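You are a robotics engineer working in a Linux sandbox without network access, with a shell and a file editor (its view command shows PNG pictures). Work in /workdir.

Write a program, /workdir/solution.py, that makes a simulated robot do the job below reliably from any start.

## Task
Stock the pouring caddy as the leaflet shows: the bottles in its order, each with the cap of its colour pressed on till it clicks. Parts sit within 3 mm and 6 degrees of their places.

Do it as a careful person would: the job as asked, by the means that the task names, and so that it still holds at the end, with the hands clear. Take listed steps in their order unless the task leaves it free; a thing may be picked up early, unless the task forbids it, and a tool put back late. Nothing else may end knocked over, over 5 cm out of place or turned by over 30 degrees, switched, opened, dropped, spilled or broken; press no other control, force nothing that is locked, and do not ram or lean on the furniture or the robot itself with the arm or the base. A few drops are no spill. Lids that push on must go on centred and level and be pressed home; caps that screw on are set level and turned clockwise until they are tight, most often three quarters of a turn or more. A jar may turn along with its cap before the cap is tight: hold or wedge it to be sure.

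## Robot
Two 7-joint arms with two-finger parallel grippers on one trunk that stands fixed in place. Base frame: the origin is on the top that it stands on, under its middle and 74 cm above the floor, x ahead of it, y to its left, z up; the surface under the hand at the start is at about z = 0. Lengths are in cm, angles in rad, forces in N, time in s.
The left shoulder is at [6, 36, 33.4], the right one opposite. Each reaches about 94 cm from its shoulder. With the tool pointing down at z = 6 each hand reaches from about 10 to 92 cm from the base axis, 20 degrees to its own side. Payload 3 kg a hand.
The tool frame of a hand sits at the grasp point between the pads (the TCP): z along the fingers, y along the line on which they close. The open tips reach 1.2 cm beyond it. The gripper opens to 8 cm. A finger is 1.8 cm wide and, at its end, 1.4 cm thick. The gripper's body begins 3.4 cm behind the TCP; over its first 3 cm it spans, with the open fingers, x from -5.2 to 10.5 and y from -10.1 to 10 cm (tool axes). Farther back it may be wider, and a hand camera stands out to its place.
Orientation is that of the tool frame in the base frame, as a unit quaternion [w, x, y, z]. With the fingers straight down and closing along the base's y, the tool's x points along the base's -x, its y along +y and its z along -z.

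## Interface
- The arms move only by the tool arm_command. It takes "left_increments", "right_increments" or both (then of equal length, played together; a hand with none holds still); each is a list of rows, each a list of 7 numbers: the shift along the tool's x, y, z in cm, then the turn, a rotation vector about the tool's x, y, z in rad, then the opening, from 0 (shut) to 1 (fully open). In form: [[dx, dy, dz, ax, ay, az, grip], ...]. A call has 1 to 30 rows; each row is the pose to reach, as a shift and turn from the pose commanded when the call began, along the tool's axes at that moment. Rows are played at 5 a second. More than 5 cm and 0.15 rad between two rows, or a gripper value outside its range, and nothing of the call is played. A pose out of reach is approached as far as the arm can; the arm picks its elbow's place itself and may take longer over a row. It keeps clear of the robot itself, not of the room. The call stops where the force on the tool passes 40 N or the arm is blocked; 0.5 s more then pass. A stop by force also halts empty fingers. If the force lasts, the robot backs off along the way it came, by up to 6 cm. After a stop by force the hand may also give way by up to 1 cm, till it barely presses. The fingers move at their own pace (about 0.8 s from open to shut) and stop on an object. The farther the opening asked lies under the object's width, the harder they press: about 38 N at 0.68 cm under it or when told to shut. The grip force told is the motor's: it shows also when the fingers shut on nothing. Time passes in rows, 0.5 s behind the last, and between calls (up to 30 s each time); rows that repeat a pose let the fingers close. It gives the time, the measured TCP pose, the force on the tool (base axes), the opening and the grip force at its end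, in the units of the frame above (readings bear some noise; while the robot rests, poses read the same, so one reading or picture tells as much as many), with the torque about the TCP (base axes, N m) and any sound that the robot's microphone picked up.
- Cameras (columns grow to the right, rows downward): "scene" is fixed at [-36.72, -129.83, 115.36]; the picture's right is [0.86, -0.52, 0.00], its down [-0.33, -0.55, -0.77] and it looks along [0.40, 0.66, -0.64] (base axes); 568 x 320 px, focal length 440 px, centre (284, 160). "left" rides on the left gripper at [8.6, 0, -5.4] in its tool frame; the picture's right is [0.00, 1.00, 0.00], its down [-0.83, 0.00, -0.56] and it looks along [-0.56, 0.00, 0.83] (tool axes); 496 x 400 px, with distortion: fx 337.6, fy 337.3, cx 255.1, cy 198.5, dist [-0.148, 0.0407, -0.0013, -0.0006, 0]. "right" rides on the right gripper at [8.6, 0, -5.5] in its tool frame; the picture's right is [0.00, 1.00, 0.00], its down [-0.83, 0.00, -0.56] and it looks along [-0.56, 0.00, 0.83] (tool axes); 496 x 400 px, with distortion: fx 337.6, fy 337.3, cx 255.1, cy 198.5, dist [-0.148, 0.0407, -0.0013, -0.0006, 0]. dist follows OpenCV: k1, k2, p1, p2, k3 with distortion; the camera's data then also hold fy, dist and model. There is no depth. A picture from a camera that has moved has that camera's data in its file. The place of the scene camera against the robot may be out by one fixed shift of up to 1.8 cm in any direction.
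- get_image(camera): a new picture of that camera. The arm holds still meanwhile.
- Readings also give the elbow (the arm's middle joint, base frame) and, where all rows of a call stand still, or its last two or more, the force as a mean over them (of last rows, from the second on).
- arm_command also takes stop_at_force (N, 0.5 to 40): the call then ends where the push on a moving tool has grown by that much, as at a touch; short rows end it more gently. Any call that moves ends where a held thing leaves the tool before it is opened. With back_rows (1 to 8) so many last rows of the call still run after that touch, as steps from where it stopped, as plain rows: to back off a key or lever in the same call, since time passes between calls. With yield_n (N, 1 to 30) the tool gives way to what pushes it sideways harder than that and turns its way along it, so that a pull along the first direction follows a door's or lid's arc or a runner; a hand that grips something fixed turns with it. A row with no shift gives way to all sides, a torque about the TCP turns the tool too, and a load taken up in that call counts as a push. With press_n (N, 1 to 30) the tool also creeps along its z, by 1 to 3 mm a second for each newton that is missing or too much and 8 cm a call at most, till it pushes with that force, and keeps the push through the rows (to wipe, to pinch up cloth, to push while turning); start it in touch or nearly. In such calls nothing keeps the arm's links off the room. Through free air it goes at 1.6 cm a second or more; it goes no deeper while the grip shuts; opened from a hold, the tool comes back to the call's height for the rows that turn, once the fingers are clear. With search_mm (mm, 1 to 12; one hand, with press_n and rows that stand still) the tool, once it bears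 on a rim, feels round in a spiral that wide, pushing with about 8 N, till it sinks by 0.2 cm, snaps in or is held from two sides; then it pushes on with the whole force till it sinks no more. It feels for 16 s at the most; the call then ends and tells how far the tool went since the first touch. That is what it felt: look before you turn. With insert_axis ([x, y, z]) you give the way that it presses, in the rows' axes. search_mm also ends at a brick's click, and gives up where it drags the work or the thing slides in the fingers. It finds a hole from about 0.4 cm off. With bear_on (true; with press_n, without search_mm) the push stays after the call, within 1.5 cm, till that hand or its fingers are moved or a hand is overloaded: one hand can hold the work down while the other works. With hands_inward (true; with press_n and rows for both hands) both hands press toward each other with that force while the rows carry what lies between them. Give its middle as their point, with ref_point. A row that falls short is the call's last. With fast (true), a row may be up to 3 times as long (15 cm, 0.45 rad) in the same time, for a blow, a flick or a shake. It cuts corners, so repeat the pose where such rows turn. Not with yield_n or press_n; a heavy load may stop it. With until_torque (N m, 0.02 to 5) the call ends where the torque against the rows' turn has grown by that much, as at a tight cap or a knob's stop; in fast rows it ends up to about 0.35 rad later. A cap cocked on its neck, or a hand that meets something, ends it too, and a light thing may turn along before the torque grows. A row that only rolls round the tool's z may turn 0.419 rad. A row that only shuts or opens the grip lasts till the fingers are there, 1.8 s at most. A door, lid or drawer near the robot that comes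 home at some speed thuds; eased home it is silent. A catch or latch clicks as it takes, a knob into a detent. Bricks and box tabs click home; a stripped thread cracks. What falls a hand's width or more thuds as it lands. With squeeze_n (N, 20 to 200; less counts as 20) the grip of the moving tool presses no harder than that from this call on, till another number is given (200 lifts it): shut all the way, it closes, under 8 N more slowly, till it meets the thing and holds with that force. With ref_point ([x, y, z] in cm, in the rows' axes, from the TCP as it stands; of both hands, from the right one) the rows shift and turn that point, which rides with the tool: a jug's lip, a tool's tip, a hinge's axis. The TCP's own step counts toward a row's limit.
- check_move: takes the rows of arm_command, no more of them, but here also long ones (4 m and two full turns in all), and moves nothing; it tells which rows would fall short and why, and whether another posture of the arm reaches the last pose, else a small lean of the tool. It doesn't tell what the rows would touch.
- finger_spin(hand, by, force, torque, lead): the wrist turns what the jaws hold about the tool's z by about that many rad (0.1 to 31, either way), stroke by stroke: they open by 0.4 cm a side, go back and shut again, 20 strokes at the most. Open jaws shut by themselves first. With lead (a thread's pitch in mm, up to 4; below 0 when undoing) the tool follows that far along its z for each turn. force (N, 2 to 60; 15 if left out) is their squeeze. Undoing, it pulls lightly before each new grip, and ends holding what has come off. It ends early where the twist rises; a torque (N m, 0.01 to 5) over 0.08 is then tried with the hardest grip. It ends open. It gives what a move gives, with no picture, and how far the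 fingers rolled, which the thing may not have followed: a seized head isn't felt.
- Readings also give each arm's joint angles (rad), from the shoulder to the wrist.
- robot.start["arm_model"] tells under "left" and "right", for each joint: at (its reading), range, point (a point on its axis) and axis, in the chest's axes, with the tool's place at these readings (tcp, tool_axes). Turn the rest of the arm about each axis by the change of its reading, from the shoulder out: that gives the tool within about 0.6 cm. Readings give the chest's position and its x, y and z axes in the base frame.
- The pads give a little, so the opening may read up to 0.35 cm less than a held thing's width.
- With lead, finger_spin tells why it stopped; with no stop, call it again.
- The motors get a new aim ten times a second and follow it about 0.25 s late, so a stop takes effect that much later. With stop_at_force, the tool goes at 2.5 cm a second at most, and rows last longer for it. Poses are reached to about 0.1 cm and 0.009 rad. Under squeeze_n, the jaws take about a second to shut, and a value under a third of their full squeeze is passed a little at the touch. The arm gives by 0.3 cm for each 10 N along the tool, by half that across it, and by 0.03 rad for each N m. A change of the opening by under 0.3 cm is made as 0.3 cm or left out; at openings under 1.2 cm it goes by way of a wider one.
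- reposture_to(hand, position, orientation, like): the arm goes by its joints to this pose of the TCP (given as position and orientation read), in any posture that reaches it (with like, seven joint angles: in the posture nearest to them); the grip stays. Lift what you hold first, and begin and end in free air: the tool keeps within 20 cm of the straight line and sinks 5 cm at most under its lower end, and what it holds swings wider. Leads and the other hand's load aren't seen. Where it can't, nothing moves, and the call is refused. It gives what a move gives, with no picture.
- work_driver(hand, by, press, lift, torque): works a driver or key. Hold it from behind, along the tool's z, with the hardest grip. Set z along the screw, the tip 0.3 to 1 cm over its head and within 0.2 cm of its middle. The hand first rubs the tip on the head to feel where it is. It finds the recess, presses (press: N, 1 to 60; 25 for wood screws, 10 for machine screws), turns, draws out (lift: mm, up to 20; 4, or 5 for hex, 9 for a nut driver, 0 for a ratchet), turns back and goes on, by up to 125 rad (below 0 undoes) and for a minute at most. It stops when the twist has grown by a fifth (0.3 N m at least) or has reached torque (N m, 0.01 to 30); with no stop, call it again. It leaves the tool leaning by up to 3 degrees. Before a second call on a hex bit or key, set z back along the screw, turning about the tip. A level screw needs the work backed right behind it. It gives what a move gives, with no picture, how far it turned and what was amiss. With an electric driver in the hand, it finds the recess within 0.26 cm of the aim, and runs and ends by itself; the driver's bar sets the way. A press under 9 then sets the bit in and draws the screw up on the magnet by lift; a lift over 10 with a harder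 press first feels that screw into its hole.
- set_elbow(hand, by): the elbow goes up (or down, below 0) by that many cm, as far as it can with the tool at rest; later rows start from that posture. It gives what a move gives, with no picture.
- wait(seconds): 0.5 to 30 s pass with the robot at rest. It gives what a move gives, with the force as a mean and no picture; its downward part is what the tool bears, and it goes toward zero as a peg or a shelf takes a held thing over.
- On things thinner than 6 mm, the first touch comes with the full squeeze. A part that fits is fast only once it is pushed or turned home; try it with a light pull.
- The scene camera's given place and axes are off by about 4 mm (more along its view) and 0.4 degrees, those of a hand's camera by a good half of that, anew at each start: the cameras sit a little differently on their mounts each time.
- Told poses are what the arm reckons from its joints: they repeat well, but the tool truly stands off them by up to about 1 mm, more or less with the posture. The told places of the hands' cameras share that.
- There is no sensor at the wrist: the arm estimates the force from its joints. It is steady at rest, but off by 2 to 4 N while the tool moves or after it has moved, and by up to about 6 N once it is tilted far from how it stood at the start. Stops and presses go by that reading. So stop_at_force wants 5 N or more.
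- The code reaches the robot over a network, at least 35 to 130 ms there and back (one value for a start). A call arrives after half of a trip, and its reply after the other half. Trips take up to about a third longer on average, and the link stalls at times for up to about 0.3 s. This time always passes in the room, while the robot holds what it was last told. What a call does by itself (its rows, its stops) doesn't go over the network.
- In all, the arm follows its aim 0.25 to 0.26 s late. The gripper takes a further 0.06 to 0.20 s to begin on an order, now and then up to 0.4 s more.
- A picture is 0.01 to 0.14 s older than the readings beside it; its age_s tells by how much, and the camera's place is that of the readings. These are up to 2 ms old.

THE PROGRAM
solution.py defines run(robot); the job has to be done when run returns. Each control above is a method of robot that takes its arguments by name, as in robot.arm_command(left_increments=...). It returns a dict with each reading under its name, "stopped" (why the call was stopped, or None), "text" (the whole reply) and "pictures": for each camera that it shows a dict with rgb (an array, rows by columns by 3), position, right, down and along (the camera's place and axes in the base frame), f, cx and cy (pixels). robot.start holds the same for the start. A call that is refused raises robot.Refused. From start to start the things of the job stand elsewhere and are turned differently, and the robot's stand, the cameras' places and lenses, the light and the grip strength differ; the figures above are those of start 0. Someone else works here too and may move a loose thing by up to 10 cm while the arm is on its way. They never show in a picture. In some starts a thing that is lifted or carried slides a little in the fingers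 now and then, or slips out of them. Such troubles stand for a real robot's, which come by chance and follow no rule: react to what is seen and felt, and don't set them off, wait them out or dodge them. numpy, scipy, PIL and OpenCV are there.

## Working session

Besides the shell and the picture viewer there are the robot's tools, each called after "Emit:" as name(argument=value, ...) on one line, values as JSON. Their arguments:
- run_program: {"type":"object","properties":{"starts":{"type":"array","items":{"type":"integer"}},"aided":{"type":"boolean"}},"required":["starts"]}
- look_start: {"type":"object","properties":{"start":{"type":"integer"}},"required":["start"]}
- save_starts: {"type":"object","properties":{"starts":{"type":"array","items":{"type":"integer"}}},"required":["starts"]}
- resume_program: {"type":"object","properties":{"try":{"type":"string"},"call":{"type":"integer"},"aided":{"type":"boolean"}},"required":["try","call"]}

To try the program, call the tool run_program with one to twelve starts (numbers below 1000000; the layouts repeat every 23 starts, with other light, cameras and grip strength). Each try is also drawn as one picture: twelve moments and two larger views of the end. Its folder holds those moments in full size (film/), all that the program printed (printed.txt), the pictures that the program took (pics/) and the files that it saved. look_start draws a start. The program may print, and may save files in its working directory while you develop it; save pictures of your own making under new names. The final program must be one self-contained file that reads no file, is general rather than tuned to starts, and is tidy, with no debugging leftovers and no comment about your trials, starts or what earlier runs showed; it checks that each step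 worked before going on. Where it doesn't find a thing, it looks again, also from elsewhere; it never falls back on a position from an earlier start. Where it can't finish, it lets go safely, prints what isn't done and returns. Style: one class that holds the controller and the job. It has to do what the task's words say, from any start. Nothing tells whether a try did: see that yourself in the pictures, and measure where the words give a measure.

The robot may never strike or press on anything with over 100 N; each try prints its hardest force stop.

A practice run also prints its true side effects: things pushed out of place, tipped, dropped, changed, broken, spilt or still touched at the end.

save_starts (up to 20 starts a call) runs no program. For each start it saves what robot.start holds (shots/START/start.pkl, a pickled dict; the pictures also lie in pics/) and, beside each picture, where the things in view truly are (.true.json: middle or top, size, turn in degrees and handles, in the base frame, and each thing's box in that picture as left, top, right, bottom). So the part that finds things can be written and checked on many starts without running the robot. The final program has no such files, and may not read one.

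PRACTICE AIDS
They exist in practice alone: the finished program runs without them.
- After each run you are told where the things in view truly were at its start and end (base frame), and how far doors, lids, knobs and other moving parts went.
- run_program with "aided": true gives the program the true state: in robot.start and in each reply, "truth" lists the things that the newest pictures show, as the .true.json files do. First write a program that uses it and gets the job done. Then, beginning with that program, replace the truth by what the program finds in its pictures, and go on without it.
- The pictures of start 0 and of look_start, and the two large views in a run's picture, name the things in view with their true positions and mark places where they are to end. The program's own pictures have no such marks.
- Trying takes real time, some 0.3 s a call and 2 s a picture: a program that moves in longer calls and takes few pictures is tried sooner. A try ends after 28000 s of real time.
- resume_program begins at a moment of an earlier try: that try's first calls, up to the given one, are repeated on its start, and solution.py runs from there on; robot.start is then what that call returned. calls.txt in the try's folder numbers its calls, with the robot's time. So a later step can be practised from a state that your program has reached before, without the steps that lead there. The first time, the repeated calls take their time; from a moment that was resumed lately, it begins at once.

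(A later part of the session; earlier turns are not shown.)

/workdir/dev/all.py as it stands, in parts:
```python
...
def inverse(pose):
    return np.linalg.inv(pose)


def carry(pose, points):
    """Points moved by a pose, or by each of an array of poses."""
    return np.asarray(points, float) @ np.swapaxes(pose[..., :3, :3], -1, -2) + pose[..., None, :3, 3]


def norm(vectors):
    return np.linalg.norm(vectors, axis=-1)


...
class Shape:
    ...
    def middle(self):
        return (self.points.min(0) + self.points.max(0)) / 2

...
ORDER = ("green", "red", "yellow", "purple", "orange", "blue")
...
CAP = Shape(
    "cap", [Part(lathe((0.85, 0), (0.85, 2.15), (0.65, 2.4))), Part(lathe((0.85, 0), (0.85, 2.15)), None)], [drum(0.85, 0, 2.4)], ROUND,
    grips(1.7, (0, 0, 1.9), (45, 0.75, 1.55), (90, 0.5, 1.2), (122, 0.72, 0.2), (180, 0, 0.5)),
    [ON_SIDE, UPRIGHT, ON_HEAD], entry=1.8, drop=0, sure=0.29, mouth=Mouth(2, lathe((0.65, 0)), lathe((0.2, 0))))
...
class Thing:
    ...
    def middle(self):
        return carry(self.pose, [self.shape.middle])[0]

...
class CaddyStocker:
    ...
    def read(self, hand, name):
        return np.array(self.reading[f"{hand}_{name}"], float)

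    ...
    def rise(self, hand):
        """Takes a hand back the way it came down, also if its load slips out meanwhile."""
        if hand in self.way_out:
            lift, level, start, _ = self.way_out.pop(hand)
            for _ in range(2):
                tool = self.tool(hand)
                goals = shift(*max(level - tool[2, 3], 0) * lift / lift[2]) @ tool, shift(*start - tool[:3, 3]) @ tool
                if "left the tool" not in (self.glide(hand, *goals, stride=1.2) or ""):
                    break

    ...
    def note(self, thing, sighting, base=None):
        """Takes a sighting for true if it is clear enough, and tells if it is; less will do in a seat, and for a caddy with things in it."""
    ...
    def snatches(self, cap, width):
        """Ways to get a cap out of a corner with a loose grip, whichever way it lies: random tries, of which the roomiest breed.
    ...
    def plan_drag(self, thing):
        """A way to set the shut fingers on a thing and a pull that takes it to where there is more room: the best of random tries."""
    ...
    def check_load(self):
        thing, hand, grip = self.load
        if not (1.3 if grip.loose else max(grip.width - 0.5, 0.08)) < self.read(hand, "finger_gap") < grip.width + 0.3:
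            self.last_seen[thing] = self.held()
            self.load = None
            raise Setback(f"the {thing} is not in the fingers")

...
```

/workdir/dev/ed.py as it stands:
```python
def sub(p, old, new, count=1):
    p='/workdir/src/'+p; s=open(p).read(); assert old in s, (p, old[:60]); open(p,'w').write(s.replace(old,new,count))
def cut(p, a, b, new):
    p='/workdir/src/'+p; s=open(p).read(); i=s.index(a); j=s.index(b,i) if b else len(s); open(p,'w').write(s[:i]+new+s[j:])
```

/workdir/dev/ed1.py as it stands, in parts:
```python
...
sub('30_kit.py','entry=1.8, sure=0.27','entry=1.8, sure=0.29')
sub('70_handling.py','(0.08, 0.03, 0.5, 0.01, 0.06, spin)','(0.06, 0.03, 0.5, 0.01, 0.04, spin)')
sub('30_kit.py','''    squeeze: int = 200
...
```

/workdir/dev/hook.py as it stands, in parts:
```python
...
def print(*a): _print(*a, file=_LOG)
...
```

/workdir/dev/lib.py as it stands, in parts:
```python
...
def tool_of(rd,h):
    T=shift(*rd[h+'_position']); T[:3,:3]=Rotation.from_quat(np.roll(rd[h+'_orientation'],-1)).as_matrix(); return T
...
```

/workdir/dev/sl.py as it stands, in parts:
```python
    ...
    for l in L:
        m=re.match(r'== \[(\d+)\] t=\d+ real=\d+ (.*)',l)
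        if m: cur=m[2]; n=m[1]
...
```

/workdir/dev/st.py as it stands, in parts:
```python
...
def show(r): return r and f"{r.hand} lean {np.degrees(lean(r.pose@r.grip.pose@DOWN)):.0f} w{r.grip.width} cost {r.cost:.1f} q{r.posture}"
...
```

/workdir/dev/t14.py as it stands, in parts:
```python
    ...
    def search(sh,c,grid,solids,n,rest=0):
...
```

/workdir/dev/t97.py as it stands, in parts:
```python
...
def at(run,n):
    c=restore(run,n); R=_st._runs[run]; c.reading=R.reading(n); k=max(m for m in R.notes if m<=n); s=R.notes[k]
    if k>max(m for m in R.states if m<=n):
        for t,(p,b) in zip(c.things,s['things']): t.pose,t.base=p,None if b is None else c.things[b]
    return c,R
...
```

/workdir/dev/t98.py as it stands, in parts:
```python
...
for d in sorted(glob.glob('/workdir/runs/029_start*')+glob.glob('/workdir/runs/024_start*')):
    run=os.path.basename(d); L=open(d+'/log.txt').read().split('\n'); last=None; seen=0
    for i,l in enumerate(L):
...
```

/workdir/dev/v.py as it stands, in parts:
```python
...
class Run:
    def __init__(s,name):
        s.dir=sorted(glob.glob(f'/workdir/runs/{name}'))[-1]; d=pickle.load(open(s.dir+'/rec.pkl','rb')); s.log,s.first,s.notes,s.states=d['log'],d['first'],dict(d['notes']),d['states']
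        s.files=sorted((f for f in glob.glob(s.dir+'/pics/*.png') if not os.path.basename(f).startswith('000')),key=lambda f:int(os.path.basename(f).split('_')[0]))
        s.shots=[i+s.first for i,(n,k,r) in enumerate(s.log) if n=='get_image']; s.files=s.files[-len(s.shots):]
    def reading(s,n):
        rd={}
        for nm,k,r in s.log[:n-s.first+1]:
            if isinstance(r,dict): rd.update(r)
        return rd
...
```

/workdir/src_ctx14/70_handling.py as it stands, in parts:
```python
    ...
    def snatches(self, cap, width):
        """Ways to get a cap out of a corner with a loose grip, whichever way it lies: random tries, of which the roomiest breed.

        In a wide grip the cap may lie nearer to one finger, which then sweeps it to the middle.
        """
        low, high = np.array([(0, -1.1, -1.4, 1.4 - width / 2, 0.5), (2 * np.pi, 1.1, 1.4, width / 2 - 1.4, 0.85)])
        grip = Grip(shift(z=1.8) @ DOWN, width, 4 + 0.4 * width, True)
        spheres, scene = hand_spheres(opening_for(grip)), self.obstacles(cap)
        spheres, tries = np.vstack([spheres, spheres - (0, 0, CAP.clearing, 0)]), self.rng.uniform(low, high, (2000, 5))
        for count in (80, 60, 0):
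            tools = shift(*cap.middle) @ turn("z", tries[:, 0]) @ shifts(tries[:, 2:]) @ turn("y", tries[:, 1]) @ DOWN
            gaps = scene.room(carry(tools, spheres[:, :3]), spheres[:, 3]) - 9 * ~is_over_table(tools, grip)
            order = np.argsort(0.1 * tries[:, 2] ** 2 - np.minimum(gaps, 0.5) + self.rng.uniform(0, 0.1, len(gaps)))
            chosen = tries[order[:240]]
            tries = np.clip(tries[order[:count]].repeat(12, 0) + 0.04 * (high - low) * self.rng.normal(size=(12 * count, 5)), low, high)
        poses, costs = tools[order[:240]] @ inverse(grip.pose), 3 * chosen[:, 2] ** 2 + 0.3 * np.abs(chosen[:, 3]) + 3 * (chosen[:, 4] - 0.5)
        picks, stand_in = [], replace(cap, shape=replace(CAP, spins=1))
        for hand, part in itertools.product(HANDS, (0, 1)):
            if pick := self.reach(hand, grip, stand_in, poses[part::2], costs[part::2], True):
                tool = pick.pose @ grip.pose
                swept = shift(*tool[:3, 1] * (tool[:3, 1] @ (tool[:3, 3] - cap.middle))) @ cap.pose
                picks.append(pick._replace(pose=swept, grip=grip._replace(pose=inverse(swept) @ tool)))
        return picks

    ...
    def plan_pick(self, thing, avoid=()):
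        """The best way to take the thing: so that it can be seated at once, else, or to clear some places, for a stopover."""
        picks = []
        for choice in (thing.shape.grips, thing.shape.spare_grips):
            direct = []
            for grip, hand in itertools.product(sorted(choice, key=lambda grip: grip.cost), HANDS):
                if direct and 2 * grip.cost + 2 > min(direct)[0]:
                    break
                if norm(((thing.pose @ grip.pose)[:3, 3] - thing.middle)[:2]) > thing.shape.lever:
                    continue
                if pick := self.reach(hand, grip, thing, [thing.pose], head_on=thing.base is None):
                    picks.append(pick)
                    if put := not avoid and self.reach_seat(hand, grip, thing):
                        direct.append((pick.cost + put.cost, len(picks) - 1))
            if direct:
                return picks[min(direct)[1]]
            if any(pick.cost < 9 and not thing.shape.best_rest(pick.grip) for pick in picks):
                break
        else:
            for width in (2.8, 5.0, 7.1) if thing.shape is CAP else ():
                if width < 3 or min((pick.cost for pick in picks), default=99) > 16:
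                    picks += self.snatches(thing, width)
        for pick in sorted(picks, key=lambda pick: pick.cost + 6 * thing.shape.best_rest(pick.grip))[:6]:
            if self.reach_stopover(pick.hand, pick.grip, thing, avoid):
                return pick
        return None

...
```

```bash
cd /workdir/dev; export OMP_NUM_THREADS=1 OPENBLAS_NUM_THREADS=1; cat > /tmp/a.py <<'E'
from v import *
R=Run('029_start68')
for n in range(278,289):
    nm,kw,r=R.log[n]
    if isinstance(r,dict):
        t=[(x['centre'],x['yaw'],x['tilt']) for x in r.get('truth') or [] if x['name']=='red spout cap']
        print(n,nm,{k:v for k,v in kw.items() if 'incr' not in k},r.get('left_position'),r.get('left_finger_gap'),r.get('left_wrist_force'),t)
T=tool_of(R.reading(283),'left'); print(T)
E
PYTHONPATH=.:$PYTHONPATH python3 /tmp/a.py; python3 v.py 029_start68 279,282,290,316 2 1.2 draw
```

```text
278 wait {'seconds': 0.5} [9.73, 20.83, 14.17] 7.97 [0.6, 1.0, 2.8] [([9.1, 23.9, 0.9], 137.0, 90)]
279 get_image {'camera': 'left'} None None None [([9.1, 23.9, 0.9], 137.0, 90)]
280 arm_command {} [9.69, 20.64, 3.06] 3.7 [0.6, 1.4, 3.4] [([9.1, 23.9, 0.9], 137.0, 90)]
281 wait {'seconds': 0.5} [9.68, 20.66, 3.08] 3.7 [0.7, 1.7, 3.2] [([9.1, 23.9, 0.9], 137.0, 90)]
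282 get_image {'camera': 'left'} None None None [([9.1, 23.9, 0.9], 137.0, 90)]
283 arm_command {'stop_at_force': 7} [9.2, 22.66, 1.56] 3.7 [1.5, -0.3, 2.9] [([9.1, 23.9, 0.9], 137.0, 90)]
284 arm_command {'squeeze_n': 200} [9.2, 22.66, 1.55] 0.0 [1.3, 0.8, 1.6] [([10.3, 27.8, 0.8], -126.0, 89)]
285 arm_command {} [9.2, 22.66, 1.55] 1.3 [1.3, 0.8, 1.5] [([10.3, 27.9, 0.8], -124.0, 88)]
286 arm_command {} [9.74, 20.8, 14.17] 1.3 [0.1, 1.5, 1.7] [([10.3, 27.9, 0.8], -124.0, 88)]
287 arm_command {} [9.75, 20.8, 14.17] 7.99 [0.2, 1.5, 1.8] [([10.3, 27.9, 0.8], -124.0, 88)]
288 reposture_to {'hand': 'left', 'position': [15.141573293925482, 11.889003781777326, 18.623929412278756], 'like': [-0.05895832106391741, 0.1376436460433813, 1.1519775342425445, 2.4999098493895473, 0.05695987112471862, 1.5774639888006257, 0.13379933596039173], 'orientation': [-0.4355186120158282, 0.41741815202274185, 0.7701154611600473, 0.2073832236030038]} [15.15, 11.84, 18.63] 7.99 [1.0, 0.8, 0.9] [([10.3, 27.9, 0.8], -124.0, 88)]
[[-0.11  0.99 -0.13  9.2 ]
 [ 0.61  0.17  0.77 22.66]
 [ 0.79  0.   -0.62  1.56]
 [ 0.    0.    0.    1.  ]]
```

View /workdir/pics/m.png

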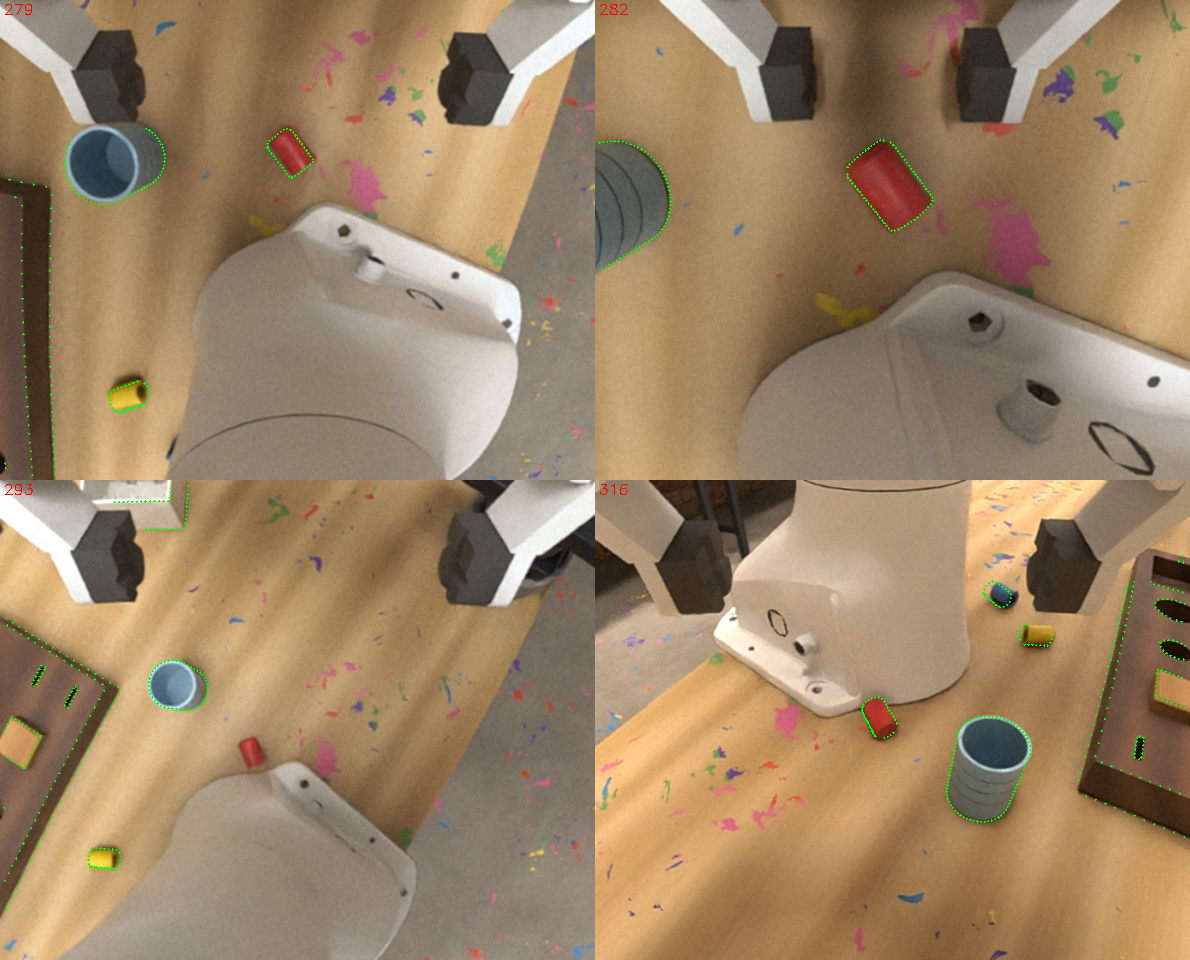

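```bash
cd /workdir/dev; export OMP_NUM_THREADS=1 OPENBLAS_NUM_THREADS=1; cat > t100.py <<'E'
"all loose snatches: geometry and outcome"
from v import *
import re
for d in sorted(glob.glob('/workdir/runs/02[1-9]_start*')+glob.glob('/workdir/runs/03*_start*')):
    if not os.path.exists(d+'/log.txt') or not os.path.exists(d+'/rec.pkl'): continue
    L=open(d+'/log.txt').read(); ms=list(re.finditer(r'\[(\d+)\] pick (\w+) cap \[([^\]]*)\] (left|right) lean (\d+) w(2\.8|5\.0|7\.1) cost ([\d.]+)',L))
    if not ms: continue
    R=Run(os.path.basename(d))
    for m in ms:
        n=int(m.group(1)); h=m.group(4)
        k=next((i for i in range(n+1,min(n+45,len(R.log)+R.first)) if 'squeeze_n' in R.log[i-R.first][1]),None)
        nxt=re.search(r'== \[(\d+)\]',L[m.end():])
        if k is None or nxt and int(nxt.group(1))<k: continue
        r=R.log[k-R.first][2]; T=tool_of(r,h); note=R.notes[max(j for j in R.notes if j<k)]
        pose=note['things'][9+ORDER.index(m.group(2))][0]
        if pose is None: continue
        mid=carry(pose,[CAP.middle]); loc=carry(inverse(T),mid)[0]; ax=T[:3,:3].T@pose[:3,2]
        out=L[m.end():m.end()+(nxt.start() if nxt else 0)]
        print(os.path.basename(d),n,m.group(2),'at',mid[0].round(1),'lean',m.group(5),'w',m.group(6),'c',m.group(7),'loc',loc,'ang %.0f'%np.degrees(np.arccos(abs(ax[1]))),'gap',r[h+'_finger_gap'],'LOST' if 'not in the fingers' in out or 'left the tool' in out else '')
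E
python3 t100.py
```

```text
021_start20 96 yellow at [45.7 -6.7  0.8] lean 14 w 2.8 c 9.6 loc [ 0.13 -0.04  0.59] ang 33 gap 2.66 
021_start5 236 red at [38.1  1.8  0.8] lean 37 w 2.8 c 9.5 loc [-0.36 -0.03  0.57] ang 77 gap 1.62 
021_start9 157 green at [40.  34.2  0.8] lean 8 w 2.8 c 8.8 loc [0.06 0.   0.48] ang 79 gap 1.6 
022_start23 208 green at [ 19.  -21.6   0.8] lean 12 w 2.8 c 12.0 loc [ 0.27 -0.02  0.52] ang 54 gap 2.48 
022_start23 315 red at [ 17.6 -36.5   0.8] lean 33 w 5.0 c 18.9 loc [-0.13 -0.11  1.1 ] ang 3 gap 2.38 
022_start23 395 yellow at [ 15.4 -46.1   0.8] lean 54 w 2.8 c 10.0 loc [-0.46 -0.02  0.89] ang 87 gap 1.6 
022_start23 469 purple at [ 13.7 -23.2   0.8] lean 31 w 2.8 c 12.2 loc [ 0.73 -0.07  0.46] ang 0 gap 2.38 
022_start23 551 orange at [ 45.7 -26.7   0.8] lean 11 w 2.8 c 9.7 loc [ 0.01 -0.13  0.57] ang 10 gap 2.4 LOST
022_start24 207 green at [ 54.1 -30.6   0.8] lean 27 w 2.8 c 8.2 loc [-0.4  -0.04  0.58] ang 71 gap 1.63 
022_start24 467 orange at [ 48.  -14.5   0.8] lean 13 w 2.8 c 8.1 loc [0.16 0.03 0.71] ang 68 gap 1.63 
022_start27 445 purple at [32.8 -1.6  0.8] lean 6 w 2.8 c 8.0 loc [ 0.16 -0.03  0.56] ang 83 gap 1.59 
022_start27 546 blue at [14.7 24.3  0.8] lean 28 w 2.8 c 14.5 loc [0.11 0.02 0.83] ang 34 gap 2.67 LOST
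022_start28 355 red at [38.1  1.8  0.8] lean 20 w 2.8 c 9.5 loc [-0.42 -0.04  0.68] ang 51 gap 2.5 
022_start28 421 yellow at [ 38.6 -16.5   0.8] lean 1 w 2.8 c 8.3 loc [0.15 0.02 0.55] ang 76 gap 1.59 
022_start29 215 green at [ 54.4 -15.2   0.8] lean 47 w 2.8 c 8.1 loc [-0.38 -0.07  0.55] ang 86 gap 1.63 
022_start29 607 purple at [ 29.8 -23.7   0.8] lean 2 w 2.8 c 9.7 loc [ 0.09 -0.03  0.54] ang 70 gap 1.61 
022_start35 267 red at [ 61.4 -14.7   0.8] lean 49 w 2.8 c 8.4 loc [-0.35 -0.05  0.6 ] ang 1 gap 2.4 
022_start35 341 yellow at [7.6 5.6 0.8] lean 53 w 2.8 c 8.7 loc [-0.53 -0.    0.52] ang 86 gap 1.63 
022_start35 382 yellow at [14.1 -5.   0.9] lean 36 w 2.8 c 8.6 loc [-0.21  0.01  0.82] ang 86 gap 1.58 
022_start35 455 purple at [35.5 -7.8  0.8] lean 5 w 2.8 c 8.6 loc [ 0.22 -0.04  0.58] ang 0 gap 2.4 
022_start35 530 orange at [ 28.9 -25.7   0.8] lean 9 w 2.8 c 9.3 loc [ 0.01 -0.05  0.6 ] ang 84 gap 1.62 
022_start36 754 red at [ 3.7 -8.7  0.8] lean 20 w 2.8 c 9.7 loc [0.09 0.   0.73] ang 84 gap 1.61 
022_start37 274 red at [ 21.7 -45.1   0.8] lean 51 w 2.8 c 11.1 loc [-0.5   0.01  0.67] ang 3 gap 2.38 
022_start37 399 purple at [ 17.5 -19.3   0.8] lean 9 w 2.8 c 8.6 loc [ 0.2  -0.08  0.6 ] ang 83 gap 1.6 
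022_start37 516 blue at [ 43.1 -29.4   0.8] lean 37 w 2.8 c 9.0 loc [-0.34  0.02  0.62] ang 2 gap 2.39 
022_start42 292 red at [ 8.7 -4.5  0.8] lean 41 w 2.8 c 9.9 loc [-0.38 -0.06  0.74] ang 72 gap 1.61 
022_start42 346 red at [ 30.1 -21.    0.8] lean 1 w 2.8 c 8.2 loc [-0.09 -0.03  0.63] ang 61 gap 1.56 
022_start42 410 yellow at [49.4  8.9  0.8] lean 2 w 2.8 c 10.0 loc [ 0.11 -0.01  0.57] ang 32 gap 2.68 
022_start42 529 orange at [ 40.2 -29.8   0.8] lean 14 w 2.8 c 7.1 loc [ 0.2  -0.01  0.55] ang 78 gap 1.61 
022_start45 288 red at [ 9.  23.9  0.8] lean 52 w 2.8 c 15.4 loc [0.02 0.04 1.41] ang 54 gap 1.52 
022_start45 353 yellow at [16.9 43.2  0.8] lean 14 w 7.1 c 19.9 loc [-0.42  2.09  1.  ] ang 70 gap 1.58 LOST
022_start45 401 blue at [12.3 48.3  0.8] lean 53 w 2.8 c 11.0 loc [-0.68 -0.06  0.2 ] ang 45 gap 2.6 
022_start45 467 orange at [38.2 19.8  0.8] lean 8 w 2.8 c 7.0 loc [ 0.2  -0.01  0.52] ang 84 gap 1.58 
024_start24 370 orange at [ 47.9 -14.5   0.8] lean 10 w 2.8 c 8.1 loc [-0.03  0.06  0.61] ang 67 gap 1.63 
024_start28 330 red at [38.1  1.8  0.8] lean 22 w 2.8 c 9.5 loc [-0.34  0.01  0.66] ang 58 gap 1.61 
024_start28 404 yellow at [ 38.6 -16.5   0.8] lean 2 w 2.8 c 8.4 loc [ 0.08 -0.08  0.57] ang 72 gap 1.56 
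024_start28 551 orange at [ 21.  -30.6   0.8] lean 48 w 2.8 c 8.7 loc [-0.56 -0.07  0.32] ang 70 gap 1.61 
024_start34 204 green at [ 19.  -43.    0.8] lean 47 w 2.8 c 11.7 loc [-0.48 -0.08  0.59] ang 60 gap 1.62 
024_start34 276 red at [15.1 -3.8  0.8] lean 5 w 2.8 c 9.4 loc [0.12 0.05 0.59] ang 1 gap 2.41 
024_start34 412 purple at [  4.6 -11.3   0.8] lean 28 w 2.8 c 12.6 loc [-0.4  -0.07  0.68] ang 10 gap 2.41 
024_start34 547 blue at [ 30.7 -43.7   0.8] lean 25 w 2.8 c 9.6 loc [-0.56 -0.07  0.53] ang 81 gap 1.62 
024_start38 349 purple at [ 31.  -42.7   0.8] lean 24 w 2.8 c 7.2 loc [0.27 0.02 0.65] ang 88 gap 1.64 
024_start38 443 blue at [ 27.1 -36.3   0.8] lean 10 w 2.8 c 9.7 loc [ 0.15 -0.04  0.64] ang 3 gap 2.42 
024_start38 524 blue at [47.4  2.3  0.9] lean 6 w 2.8 c 10.9 loc [ 0.69 -0.06  0.59] ang 47 gap 1.58 
024_start48 296 green at [34.3 15.6  0.8] lean 47 w 2.8 c 7.9 loc [-0.42 -0.    0.6 ] ang 89 gap 1.63 
024_start48 362 red at [15.5 57.1  0.8] lean 25 w 2.8 c 9.5 loc [-0.12 -0.08  0.72] ang 90 gap 1.62 
024_start49 472 red at [44.1 22.8  0.8] lean 25 w 2.8 c 7.3 loc [-0.36  0.05  0.56] ang 85 gap 1.6 
024_start49 606 purple at [16.1 23.9  0.8] lean 24 w 5.0 c 14.0 loc [-0.35 -0.77  0.99] ang 3 gap 2.38 
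024_start53 324 yellow at [ 13.4 -11.4   0.8] lean 18 w 2.8 c 9.4 loc [ 0.03 -0.01  0.65] ang 3 gap 2.4 
024_start53 448 orange at [9.8 9.3 0.8] lean 1 w 2.8 c 9.1 loc [0.14 0.01 0.51] ang 73 gap 1.6 
024_start53 513 blue at [10.   4.4  0.8] lean 50 w 2.8 c 9.6 loc [-0.66  0.08  0.37] ang 70 gap 1.62 
024_start55 224 green at [40.1 34.2  0.8] lean 26 w 2.8 c 8.9 loc [-0.51 -0.05  0.59] ang 0 gap 2.38 
024_start55 294 red at [16.8 18.1  0.8] lean 25 w 2.8 c 9.4 loc [-0.16 -0.14  0.76] ang 2 gap 2.38 
024_start55 372 yellow at [27.3 28.7  0.8] lean 8 w 2.8 c 8.9 loc [ 0.06 -0.    0.55] ang 2 gap 2.41 
024_start56 385 orange at [61.  -9.   0.8] lean 21 w 2.8 c 8.5 loc [0.17 0.14 0.62] ang 4 gap 2.4 
024_start56 486 blue at [40.5 -9.8  0.8] lean 2 w 2.8 c 7.5 loc [-0.14 -0.06  0.77] ang 81 gap 1.57 
024_start62 333 red at [ 24.8 -33.2   0.8] lean 15 w 2.8 c 7.3 loc [ 0.19 -0.06  0.57] ang 84 gap 1.62 
024_start62 590 blue at [ 16.9 -40.6   0.8] lean 55 w 2.8 c 16.0 loc [-0.07  0.12  1.51] ang 76 gap 1.56 
024_start63 331 yellow at [11.9 21.   0.8] lean 51 w 2.8 c 11.5 loc [-0.44  0.03  0.69] ang 19 gap 2.6 LOST
024_start63 401 purple at [13.  14.5  0.8] lean 25 w 2.8 c 9.5 loc [ 0.28 -0.02  0.69] ang 76 gap 1.6 
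024_start63 474 orange at [27.4 -3.3  0.8] lean 9 w 2.8 c 8.4 loc [ 0.31 -0.08  0.59] ang 5 gap 2.42 
026_start45 425 yellow at [50.2 61.6  0.9] lean 5 w 2.8 c 8.5 loc [ 0.05 -0.05  0.52] ang 34 gap 2.64 
027_start49 332 red at [44.  22.8  0.8] lean 25 w 2.8 c 7.2 loc [-0.12 -0.02  0.66] ang 83 gap 1.62 
027_start49 461 purple at [16.1 23.9  0.8] lean 17 w 2.8 c 15.8 loc [-0.42 -0.09  0.93] ang 5 gap 2.38 
027_start50 254 green at [47.2 -7.8  0.8] lean 9 w 2.8 c 8.2 loc [-0.33 -0.01  0.61] ang 4 gap 2.43 
027_start50 416 purple at [32.8 -1.6  0.8] lean 1 w 2.8 c 7.8 loc [ 0.23 -0.03  0.52] ang 71 gap 1.58 
027_start50 543 blue at [14.7 24.4  0.8] lean 28 w 2.8 c 13.9 loc [ 0.48 -0.03  0.62] ang 37 gap 2.66 
027_start52 1047 purple at [ 29.8 -23.6   0.8] lean 5 w 2.8 c 9.6 loc [ 0.11 -0.03  0.63] ang 77 gap 1.6 
027_start52 1802 green at [52.4 -5.1  0.9] lean 17 w 2.8 c 8.5 loc [0.09 0.05 0.62] ang 3 gap 2.39 
027_start58 296 red at [ 61.4 -14.6   0.8] lean 51 w 2.8 c 8.7 loc [-0.53  0.02  0.5 ] ang 6 gap 2.42 
027_start58 436 purple at [35.5 -7.9  0.8] lean 7 w 2.8 c 8.7 loc [-0.19 -0.1   0.55] ang 3 gap 2.39 
027_start58 506 orange at [ 28.8 -25.6   0.8] lean 8 w 2.8 c 10.0 loc [-0.16 -0.05  0.79] ang 79 gap 1.6 LOST
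027_start58 567 orange at [39.3 10.   0.8] lean 1 w 5.0 c 14.3 loc [ 0.53 -0.66  0.84] ang 58 gap 1.68 
027_start59 375 red at [ 3.8 -8.7  0.8] lean 38 w 2.8 c 10.4 loc [-0.58 -0.02  0.44] ang 65 gap 1.59 
027_start59 675 blue at [41.6 17.3  0.9] lean 7 w 5.0 c 14.1 loc [-0.53 -0.87  0.88] ang 89 gap 1.59 
027_start60 361 red at [39.7 -9.3  0.9] lean 1 w 7.1 c 13.2 loc [0.05 1.77 0.72] ang 77 gap 1.57 
027_start60 783 blue at [ 43.  -29.3   0.8] lean 6 w 2.8 c 8.9 loc [0.1  0.01 0.46] ang 6 gap 2.4 
027_start60 808 blue at [ 42.9 -29.7   0.9] lean 7 w 2.8 c 9.3 loc [0.07 0.01 0.63] ang 3 gap 2.4 
027_start64 256 red at [ 37.7 -27.2   0.8] lean 15 w 2.8 c 7.5 loc [0.11 0.02 0.68] ang 79 gap 1.59 
027_start64 354 purple at [ 24.6 -38.3   0.8] lean 28 w 2.8 c 9.8 loc [0.53 0.07 0.43] ang 55 gap 2.46 
027_start64 389 purple at [ 25.5 -37.7   0.9] lean 25 w 2.8 c 9.3 loc [ 0.57 -0.06  0.48] ang 57 gap 1.55 
027_start65 229 green at [ 44.1 -30.3   0.9] lean 11 w 2.8 c 8.4 loc [0.39 0.05 0.62] ang 2 gap 2.41 
027_start65 361 red at [ 8.8 -4.4  0.8] lean 40 w 2.8 c 9.6 loc [-0.32 -0.05  0.7 ] ang 77 gap 1.6 
027_start65 829 purple at [38.   7.3  4.4] lean 10 w 2.8 c 9.4 loc [ 0.31 -0.07  0.88] ang 90 gap 1.63 
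027_start65 954 orange at [37.5 15.7  4.4] lean 7 w 5.0 c 15.6 loc [ 0.92 -1.05  0.87] ang 90 gap 1.5 
027_start65 1580 yellow at [37.3 11.4  4.4] lean 15 w 2.8 c 11.1 loc [0.93 0.03 0.7 ] ang 90 gap 1.53 
027_start66 267 red at [ 30.5 -16.1   0.8] lean 0 w 2.8 c 9.3 loc [ 0.01 -0.06  0.56] ang 5 gap 2.4 
027_start66 341 yellow at [45.6 -6.7  0.8] lean 1 w 2.8 c 9.9 loc [-0.49  0.    0.52] ang 53 gap 1.6 
027_start66 368 yellow at [44.7 -6.3  0.9] lean 1 w 2.8 c 9.0 loc [-0.44 -0.1   0.71] ang 83 gap 1.56 
027_start66 469 yellow at [33.2 18.2  4.1] lean 25 w 2.8 c 15.5 loc [0.83 0.09 1.31] ang 34 gap 2.6 
027_start66 537 purple at [ 45.5 -16.6   0.8] lean 13 w 2.8 c 9.0 loc [-0.01 -0.01  0.72] ang 2 gap 2.4 
027_start67 281 red at [41.6 20.   0.8] lean 3 w 2.8 c 9.2 loc [-0.09 -0.04  0.55] ang 3 gap 2.41 
027_start67 373 purple at [48.  20.3  0.8] lean 2 w 2.8 c 9.9 loc [0.03 0.08 0.76] ang 36 gap 2.66 
027_start67 509 blue at [19.2 23.4  0.8] lean 19 w 2.8 c 9.9 loc [ 0.61 -0.05  0.44] ang 78 gap 1.6 
029_start68 269 red at [ 9.  23.8  0.8] lean 52 w 2.8 c 15.9 loc [0.17 0.   1.35] ang 51 gap 0.0 LOST
029_start68 596 yellow at [16.9 43.1  0.8] lean 24 w 2.8 c 20.3 loc [-0.29 -0.    0.86] ang 51 gap 2.54 
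029_start68 747 blue at [12.3 48.3  0.8] lean 51 w 2.8 c 12.1 loc [-0.47 -0.04  0.43] ang 15 gap 2.57 
029_start68 888 blue at [51.7 42.4  1.2] lean 0 w 5.0 c 14.1 loc [-11.68   7.44   0.48] ang 90 gap 4.97 
029_start68 919 blue at [52.4 42.4  1.2] lean 2 w 7.1 c 12.7 loc [-0.5  -0.31  0.84] ang 90 gap 2.4 
029_start68 957 blue at [34.1  0.   0.9] lean 15 w 2.8 c 9.8 loc [-0.01 -0.06  0.6 ] ang 0 gap 2.4 
029_start69 216 green at [ 19.  -21.5   0.8] lean 17 w 2.8 c 11.9 loc [0.11 0.01 0.93] ang 36 gap 2.62 
029_start69 283 red at [ 17.6 -36.4   0.8] lean 33 w 7.1 c 20.2 loc [1.32 3.46 5.22] ang 63 gap 3.74 
029_start69 283 red at [ 17.6 -36.4   0.8] lean 33 w 5.0 c 19.4 loc [1.32 3.46 5.22] ang 63 gap 3.74 
029_start69 283 red at [ 17.6 -36.4   0.8] lean 33 w 2.8 c 20.6 loc [1.32 3.46 5.22] ang 63 gap 3.74 
029_start69 283 red at [ 17.6 -36.4   0.8] lean 32 w 5.0 c 19.7 loc [1.32 3.46 5.22] ang 63 gap 3.74 
029_start69 313 red at [ 17.5 -36.5   0.8] lean 32 w 5.0 c 18.6 loc [-0.28 -0.6   1.04] ang 7 gap 2.38 
029_start69 382 yellow at [ 15.4 -46.    0.8] lean 52 w 2.8 c 9.9 loc [-0.57  0.11  0.39] ang 78 gap 1.6 
029_start69 465 purple at [ 13.6 -23.4   0.8] lean 32 w 2.8 c 11.8 loc [0.34 0.02 0.69] ang 0 gap 2.38 LOST
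029_start69 533 orange at [ 45.7 -26.6   0.8] lean 6 w 2.8 c 9.5 loc [-0.   -0.03  0.62] ang 7 gap 2.41 
029_start70 206 green at [ 54.1 -30.8   0.8] lean 1 w 2.8 c 8.9 loc [0.13 0.03 0.53] ang 6 gap 2.41 
029_start70 420 orange at [ 47.7 -14.5   0.8] lean 19 w 2.8 c 8.7 loc [-0.11 -0.05  0.68] ang 69 gap 1.6 
029_start71 373 purple at [42.8 31.4  0.8] lean 28 w 2.8 c 8.1 loc [-0.27 -0.04  0.72] ang 80 gap 1.61 
029_start72 260 red at [44.1 22.7  0.8] lean 24 w 2.8 c 7.3 loc [-0.19  0.07  0.69] ang 80 gap 1.62 
029_start72 392 purple at [16.  23.9  0.8] lean 26 w 2.8 c 13.6 loc [-0.38  0.03  0.97] ang 4 gap 2.4 
029_start73 213 green at [47.3 -7.8  0.8] lean 6 w 2.8 c 8.0 loc [ 0.01 -0.01  0.53] ang 1 gap 2.4 
029_start73 384 purple at [32.9 -1.6  0.8] lean 0 w 2.8 c 8.2 loc [ 0.17 -0.02  0.58] ang 72 gap 1.6 
029_start73 496 blue at [14.8 24.2  0.8] lean 31 w 2.8 c 12.7 loc [0.66 0.01 0.49] ang 49 gap 2.52 
029_start74 312 red at [38.1  1.8  0.8] lean 25 w 2.8 c 9.6 loc [-0.66 -0.05  0.43] ang 61 gap 1.6 
029_start74 382 yellow at [ 38.6 -16.6   0.8] lean 2 w 2.8 c 8.4 loc [0.11 0.03 0.65] ang 77 gap 1.56 
029_start74 516 orange at [ 21.1 -30.6   0.8] lean 52 w 2.8 c 8.8 loc [-0.56 -0.05  0.28] ang 62 gap 1.61 
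029_start75 593 purple at [ 29.8 -23.6   0.8] lean 5 w 2.8 c 9.9 loc [ 0.05 -0.03  0.65] ang 64 gap 1.62 LOST
029_start75 736 blue at [14.2 -7.   0.8] lean 4 w 2.8 c 8.1 loc [ 0.07 -0.05  0.59] ang 73 gap 1.58 
029_start76 353 yellow at [ 13.3 -11.3   0.8] lean 7 w 2.8 c 9.8 loc [ 0.17 -0.02  0.65] ang 2 gap 2.38 
029_start76 485 orange at [9.8 9.2 0.8] lean 2 w 2.8 c 8.7 loc [0.06 0.   0.53] ang 83 gap 1.59 
029_start76 553 blue at [9.9 4.4 0.8] lean 49 w 2.8 c 9.4 loc [-0.45 -0.06  0.47] ang 66 gap 1.62 
029_start78 283 green at [40.  34.2  0.8] lean 25 w 2.8 c 9.4 loc [-0.4  -0.02  0.57] ang 2 gap 2.4 
029_start78 350 red at [16.6 18.2  0.8] lean 30 w 2.8 c 8.5 loc [-0.34  0.06  0.68] ang 0 gap 2.38 
029_start79 364 orange at [60.9 -9.1  0.8] lean 17 w 2.8 c 8.4 loc [0.23 0.12 0.57] ang 1 gap 2.4 
```

```bash
cd /workdir/dev; export OMP_NUM_THREADS=1 OPENBLAS_NUM_THREADS=1; cat > /tmp/a.py <<'E'
from t97 import *
for run,n,i in (('029_start68',269,7),('024_start62',590,11)):
    c,R=at(run,n); t=c.stock[i]; print(run,t,t.middle)
    def rep():
        for w in (2.8,5.0,7.1):
            for p in sorted(c.snatches(t,w),key=lambda p:p.cost)[:2]: print('  ',show(p),carry(inverse(p.grip.pose),[CAP.middle])[0])
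    t0=time.time(); rep(); print(time.time()-t0)
    for k in range(3):
        d=c.plan_drag(t); print(' drag',d and (show(d[0]),d[1]),time.time()-t0)
    for o in c.stock:
        if o is not t and o.pose is not None and o.base is None and norm(o.middle-t.middle)<22: print(' without',o,o.middle); o.pose=None
    rep()
E
PYTHONPATH=.:$PYTHONPATH python3 /tmp/a.py
```

```text
029_start68 red cap [ 9.18 23.9   0.85]
   left lean 51 w2.8 cost 15.5 q[-0.63  0.59  1.75  2.86 -0.45  1.43  0.47] [0.06 0.   1.23]
   right lean 31 w2.8 cost 16.2 q[ 0.22  0.9   1.16  2.24 -1.71  0.44  0.87] [-0.23 -0.    1.01]
   left lean 53 w5.0 cost 12.8 q[-0.49  0.6   1.67  2.84 -0.49  1.48  0.46] [-0.15  0.    1.06]
   left lean 53 w5.0 cost 13.0 q[-0.5   0.62  1.69  2.85 -0.52  1.49  0.46] [-0.22  0.    0.94]
   left lean 52 w7.1 cost 14.5 q[-0.53  0.62  1.68  2.84 -0.51  1.49  0.47] [-0.08  0.    1.25]
   right lean 32 w7.1 cost 14.7 q[ 0.18  0.95  1.2   2.24 -1.83  0.53  1.04] [-0.07 -0.    0.83]
5.653320789337158
 drag None 7.3451032638549805
 drag None 9.03511381149292
 drag ('left lean 51 w0 cost 6.3 q[-0.66  0.9   1.67  2.89 -0.63  1.61  0.69]', array([2.12, 0.91, 0.  ])) 10.710331916809082
 without yellow cap [16.84 43.25  0.85]
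 without sky measuring cup [18.06 26.24  2.4 ]
   left lean 53 w2.8 cost 14.5 q[-0.75  0.52  1.74  2.86 -0.33  1.38  0.47] [0.16 0.   1.36]
   right lean 50 w2.8 cost 14.7 q[0.18 0.91 1.16 2.3  0.29 0.22 1.43] [0.28 0.   1.46]
   left lean 54 w5.0 cost 11.8 q[-0.66  0.51  1.71  2.86 -0.33  1.39  0.46] [-0.38  0.    0.89]
   right lean 54 w5.0 cost 12.3 q[1.11 0.34 0.36 2.27 2.15 0.46 0.48] [-0.38  0.    0.89]
   left lean 54 w7.1 cost 13.2 q[-0.53  0.54  1.69  2.85 -0.38  1.42  0.46] [-0.24  0.    0.97]
   right lean 50 w7.1 cost 13.6 q[0.21 0.81 1.24 2.38 0.74 0.06 1.2 ] [-0.01  0.    1.07]
024_start62 blue cap [ 16.83 -40.58   0.85]
   right lean 54 w2.8 cost 17.0 q[ 0.06 -0.15 -0.61  2.88 -0.01  1.33  0.1 ] [ 0.1  -0.    1.45]
   right lean 53 w5.0 cost 16.3 q[ 1.42  0.45 -1.82  2.87  0.46  1.43 -0.29] [ 0.21 -0.    1.37]
   left lean 33 w5.0 cost 21.7 q[ 1.1   1.14  0.35  0.83  0.25  1.34 -1.85] [-0.7  -0.    1.44]
   right lean 52 w7.1 cost 16.8 q[ 1.43  0.52 -1.8   2.87  0.55  1.47 -0.31] [-0.02 -0.    1.29]
   right lean 54 w7.1 cost 18.0 q[ 0.4  -0.16 -0.6   2.89 -0.22  1.34  0.01] [0.05 0.   1.46]
4.175694704055786
 drag None 5.618674039840698
 drag None 7.029572248458862
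 drag None 8.474251985549927
 without pink strainer [  8.17 -21.     2.65]
 without sky measuring cup [ 17.44 -24.65   2.4 ]
   right lean 54 w2.8 cost 15.8 q[ 0.42 -0.15 -0.6   2.88 -0.2   1.34  0.01] [ 0.1 -0.   1.6]
   right lean 54 w2.8 cost 16.1 q[ 0.35 -0.14 -0.6   2.87 -0.15  1.34  0.02] [0.12 0.   1.63]
   right lean 53 w7.1 cost 16.1 q[ 0.14 -0.17 -0.61  2.88  0.02  1.31  0.13] [ 0.2  -0.    1.36]
   right lean 54 w7.1 cost 16.5 q[ 0.22 -0.15 -0.6   2.87 -0.11  1.34  0.05] [0.08 0.   1.45]
```

```bash
cd /workdir/dev; export OMP_NUM_THREADS=1 OPENBLAS_NUM_THREADS=1; cat > /tmp/e.py <<'E'
from ed import *
cut('70_handling.py','''            order = np.argsort(0.1 * tries''','''        picks, stand_in''','''            ahead = ((cap.middle - tools[:, :3, 3]) * tools[:, :3, 2]).sum(1)
            risks = 3 * tries[:, 2] ** 2 + 0.3 * np.abs(tries[:, 3]) + 3 * (tries[:, 4] - 0.5) + 12 * np.maximum(ahead - 0.9, 0)
            order = np.argsort(risks / 30 - np.minimum(gaps, 0.5) + self.rng.uniform(0, 0.1, len(gaps)))
            tries = np.clip(tries[order[:count]].repeat(12, 0) + 0.04 * (high - low) * self.rng.normal(size=(12 * count, 5)), low, high)
        poses, costs = tools[order[:240]] @ inverse(grip.pose), risks[order[:240]]
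''')
sub('70_handling.py','default=99) > 16','default=99) > 14')
sub('70_handling.py','''        In a wide grip the cap may lie nearer to one finger, which then sweeps it to the middle.
''','''        In a wide grip the cap may lie nearer to one finger, which then sweeps it to the middle.
        The farther it lies ahead of the pads, the likelier they are to squeeze it away.
''')
E
PYTHONPATH=.:$PYTHONPATH python3 /tmp/e.py; cat > /tmp/a.py <<'E'
from t97 import *
for run,n,i in (('029_start68',269,7),('024_start62',590,11),('029_start68',596,8),('029_start69',313,7),('029_start72',392,9),('029_start69',216,6),('029_start74',382,8)):
    c,R=at(run,n); t=c.stock[i]; print(run,t,t.middle)
    for k in range(3):
        p=c.plan_pick(t); print('  ',p and (show(p),carry(inverse(p.grip.pose),[CAP.middle])[0],'side %.1f'%norm(p.pose[:3,3]-t.pose[:3,3])))
E
time PYTHONPATH=.:$PYTHONPATH python3 /tmp/a.py
```

```text
029_start68 red cap [ 9.18 23.9   0.85]
   ('left lean 53 w5.0 cost 15.6 q[-0.51  0.6   1.69  2.84 -0.49  1.47  0.46]', array([-0.03,  0.  ,  1.11]), 'side 0.1')
   ('left lean 54 w5.0 cost 12.3 q[-0.48  0.61  1.67  2.84 -0.5   1.49  0.46]', array([-0.35,  0.  ,  0.82]), 'side 0.2')
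   ('left lean 54 w2.8 cost 13.4 q[-0.48  0.6   1.66  2.84 -0.48  1.48  0.46]', array([-0.49,  0.  ,  0.76]), 'side 0.0')
024_start62 blue cap [ 16.83 -40.58   0.85]
   ('right lean 52 w7.1 cost 20.9 q[ 1.48  0.46 -1.82  2.87  0.47  1.43 -0.3 ]', array([ 0.05, -0.  ,  1.29]), 'side 1.6')
   ('right lean 53 w5.0 cost 19.8 q[ 1.71  0.76 -1.63  2.88  0.47  1.43 -0.7 ]', array([0.08, 0.  , 1.19]), 'side 1.1')
   ('right lean 52 w7.1 cost 19.0 q[ 1.42  0.49 -1.79  2.87  0.53  1.47 -0.29]', array([0.05, 0.  , 1.16]), 'side 2.1')
029_start68 yellow cap [17.18 43.39  0.85]
   ('left lean 15 w7.1 cost 19.8 q[ 0.61  0.35 -1.25  2.82 -2.72 -0.48 -0.96]', array([-0.22,  0.  ,  0.91]), 'side 1.8')
   ('left lean 15 w7.1 cost 20.2 q[ 0.36  0.4  -1.08  2.82 -2.56 -0.43 -1.06]', array([-0.46,  0.  ,  0.88]), 'side 2.1')
   ('left lean 13 w7.1 cost 21.0 q[ 0.74  0.32 -1.34  2.84 -2.71 -0.44 -1.03]', array([-0.94,  0.  ,  0.89]), 'side 1.3')
029_start69 red cap [ 17.58 -36.49   0.85]
   ('left lean 33 w7.1 cost 23.3 q[ 1.01  1.19  0.57  0.79 -0.01  1.48 -1.98]', array([-0.52, -0.  ,  1.25]), 'side 0.9')
   ('left lean 32 w7.1 cost 23.2 q[ 0.83  1.09  0.73  1.12 -0.08  1.17 -1.7 ]', array([-0.62,  0.  ,  1.2 ]), 'side 2.2')
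   ('left lean 32 w7.1 cost 22.0 q[ 1.07  1.03  0.33  0.99  0.21  1.43 -2.13]', array([-0.48,  0.  ,  1.18]), 'side 1.6')
029_start72 purple cap [15.91 24.09  0.85]
   ('right lean 34 w5.0 cost 12.9 q[1.09 0.48 0.19 2.01 0.74 0.8  1.01]', array([-0.54, -0.  ,  0.51]), 'side 0.9')
   ('right lean 32 w7.1 cost 13.0 q[1.15 0.46 0.14 2.07 0.81 0.73 1.02]', array([-0.35, -0.  ,  0.62]), 'side 2.0')
   ('right lean 32 w7.1 cost 14.4 q[1.   0.55 0.29 1.92 0.51 0.9  0.96]', array([-0.89, -0.  ,  0.27]), 'side 1.2')
029_start69 green cap [ 18.99 -21.59   0.85]
   ('left lean 0 w1.7 cost 12.1 q[ 1.08  0.56  0.26  2.05 -0.26  0.56 -0.26]', array([0. , 0. , 0.5]), 'side 0.0')
   ('left lean 11 w2.8 cost 11.8 q[ 0.54  0.75  0.74  2.05 -0.55  0.56 -1.1 ]', array([0.02, 0.  , 0.69]), 'side 0.0')
   ('left lean 13 w2.8 cost 11.9 q[ 0.56  0.73  0.71  2.06 -0.44  0.54 -1.23]', array([0.05, 0.  , 0.73]), 'side 0.0')
029_start74 yellow cap [ 38.66 -16.59   0.85]
   ('left lean 1 w2.8 cost 8.5 q[ 0.59  0.49  0.46  1.92 -0.3   0.81 -3.11]', array([-0.15, -0.  ,  0.53]), 'side 0.0')
   ('left lean 4 w2.8 cost 7.9 q[ 1.17  0.48 -0.16  1.87  0.08  0.87 -0.2 ]', array([0.07, 0.  , 0.52]), 'side 0.0')
   ('left lean 1 w2.8 cost 8.6 q[ 0.43  0.51  0.62  1.96 -0.41  0.78 -3.14]', array([0.16, 0.  , 0.56]), 'side 0.0')
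real	2m3.327s
user	2m2.747s
sys	0m0.552s
```

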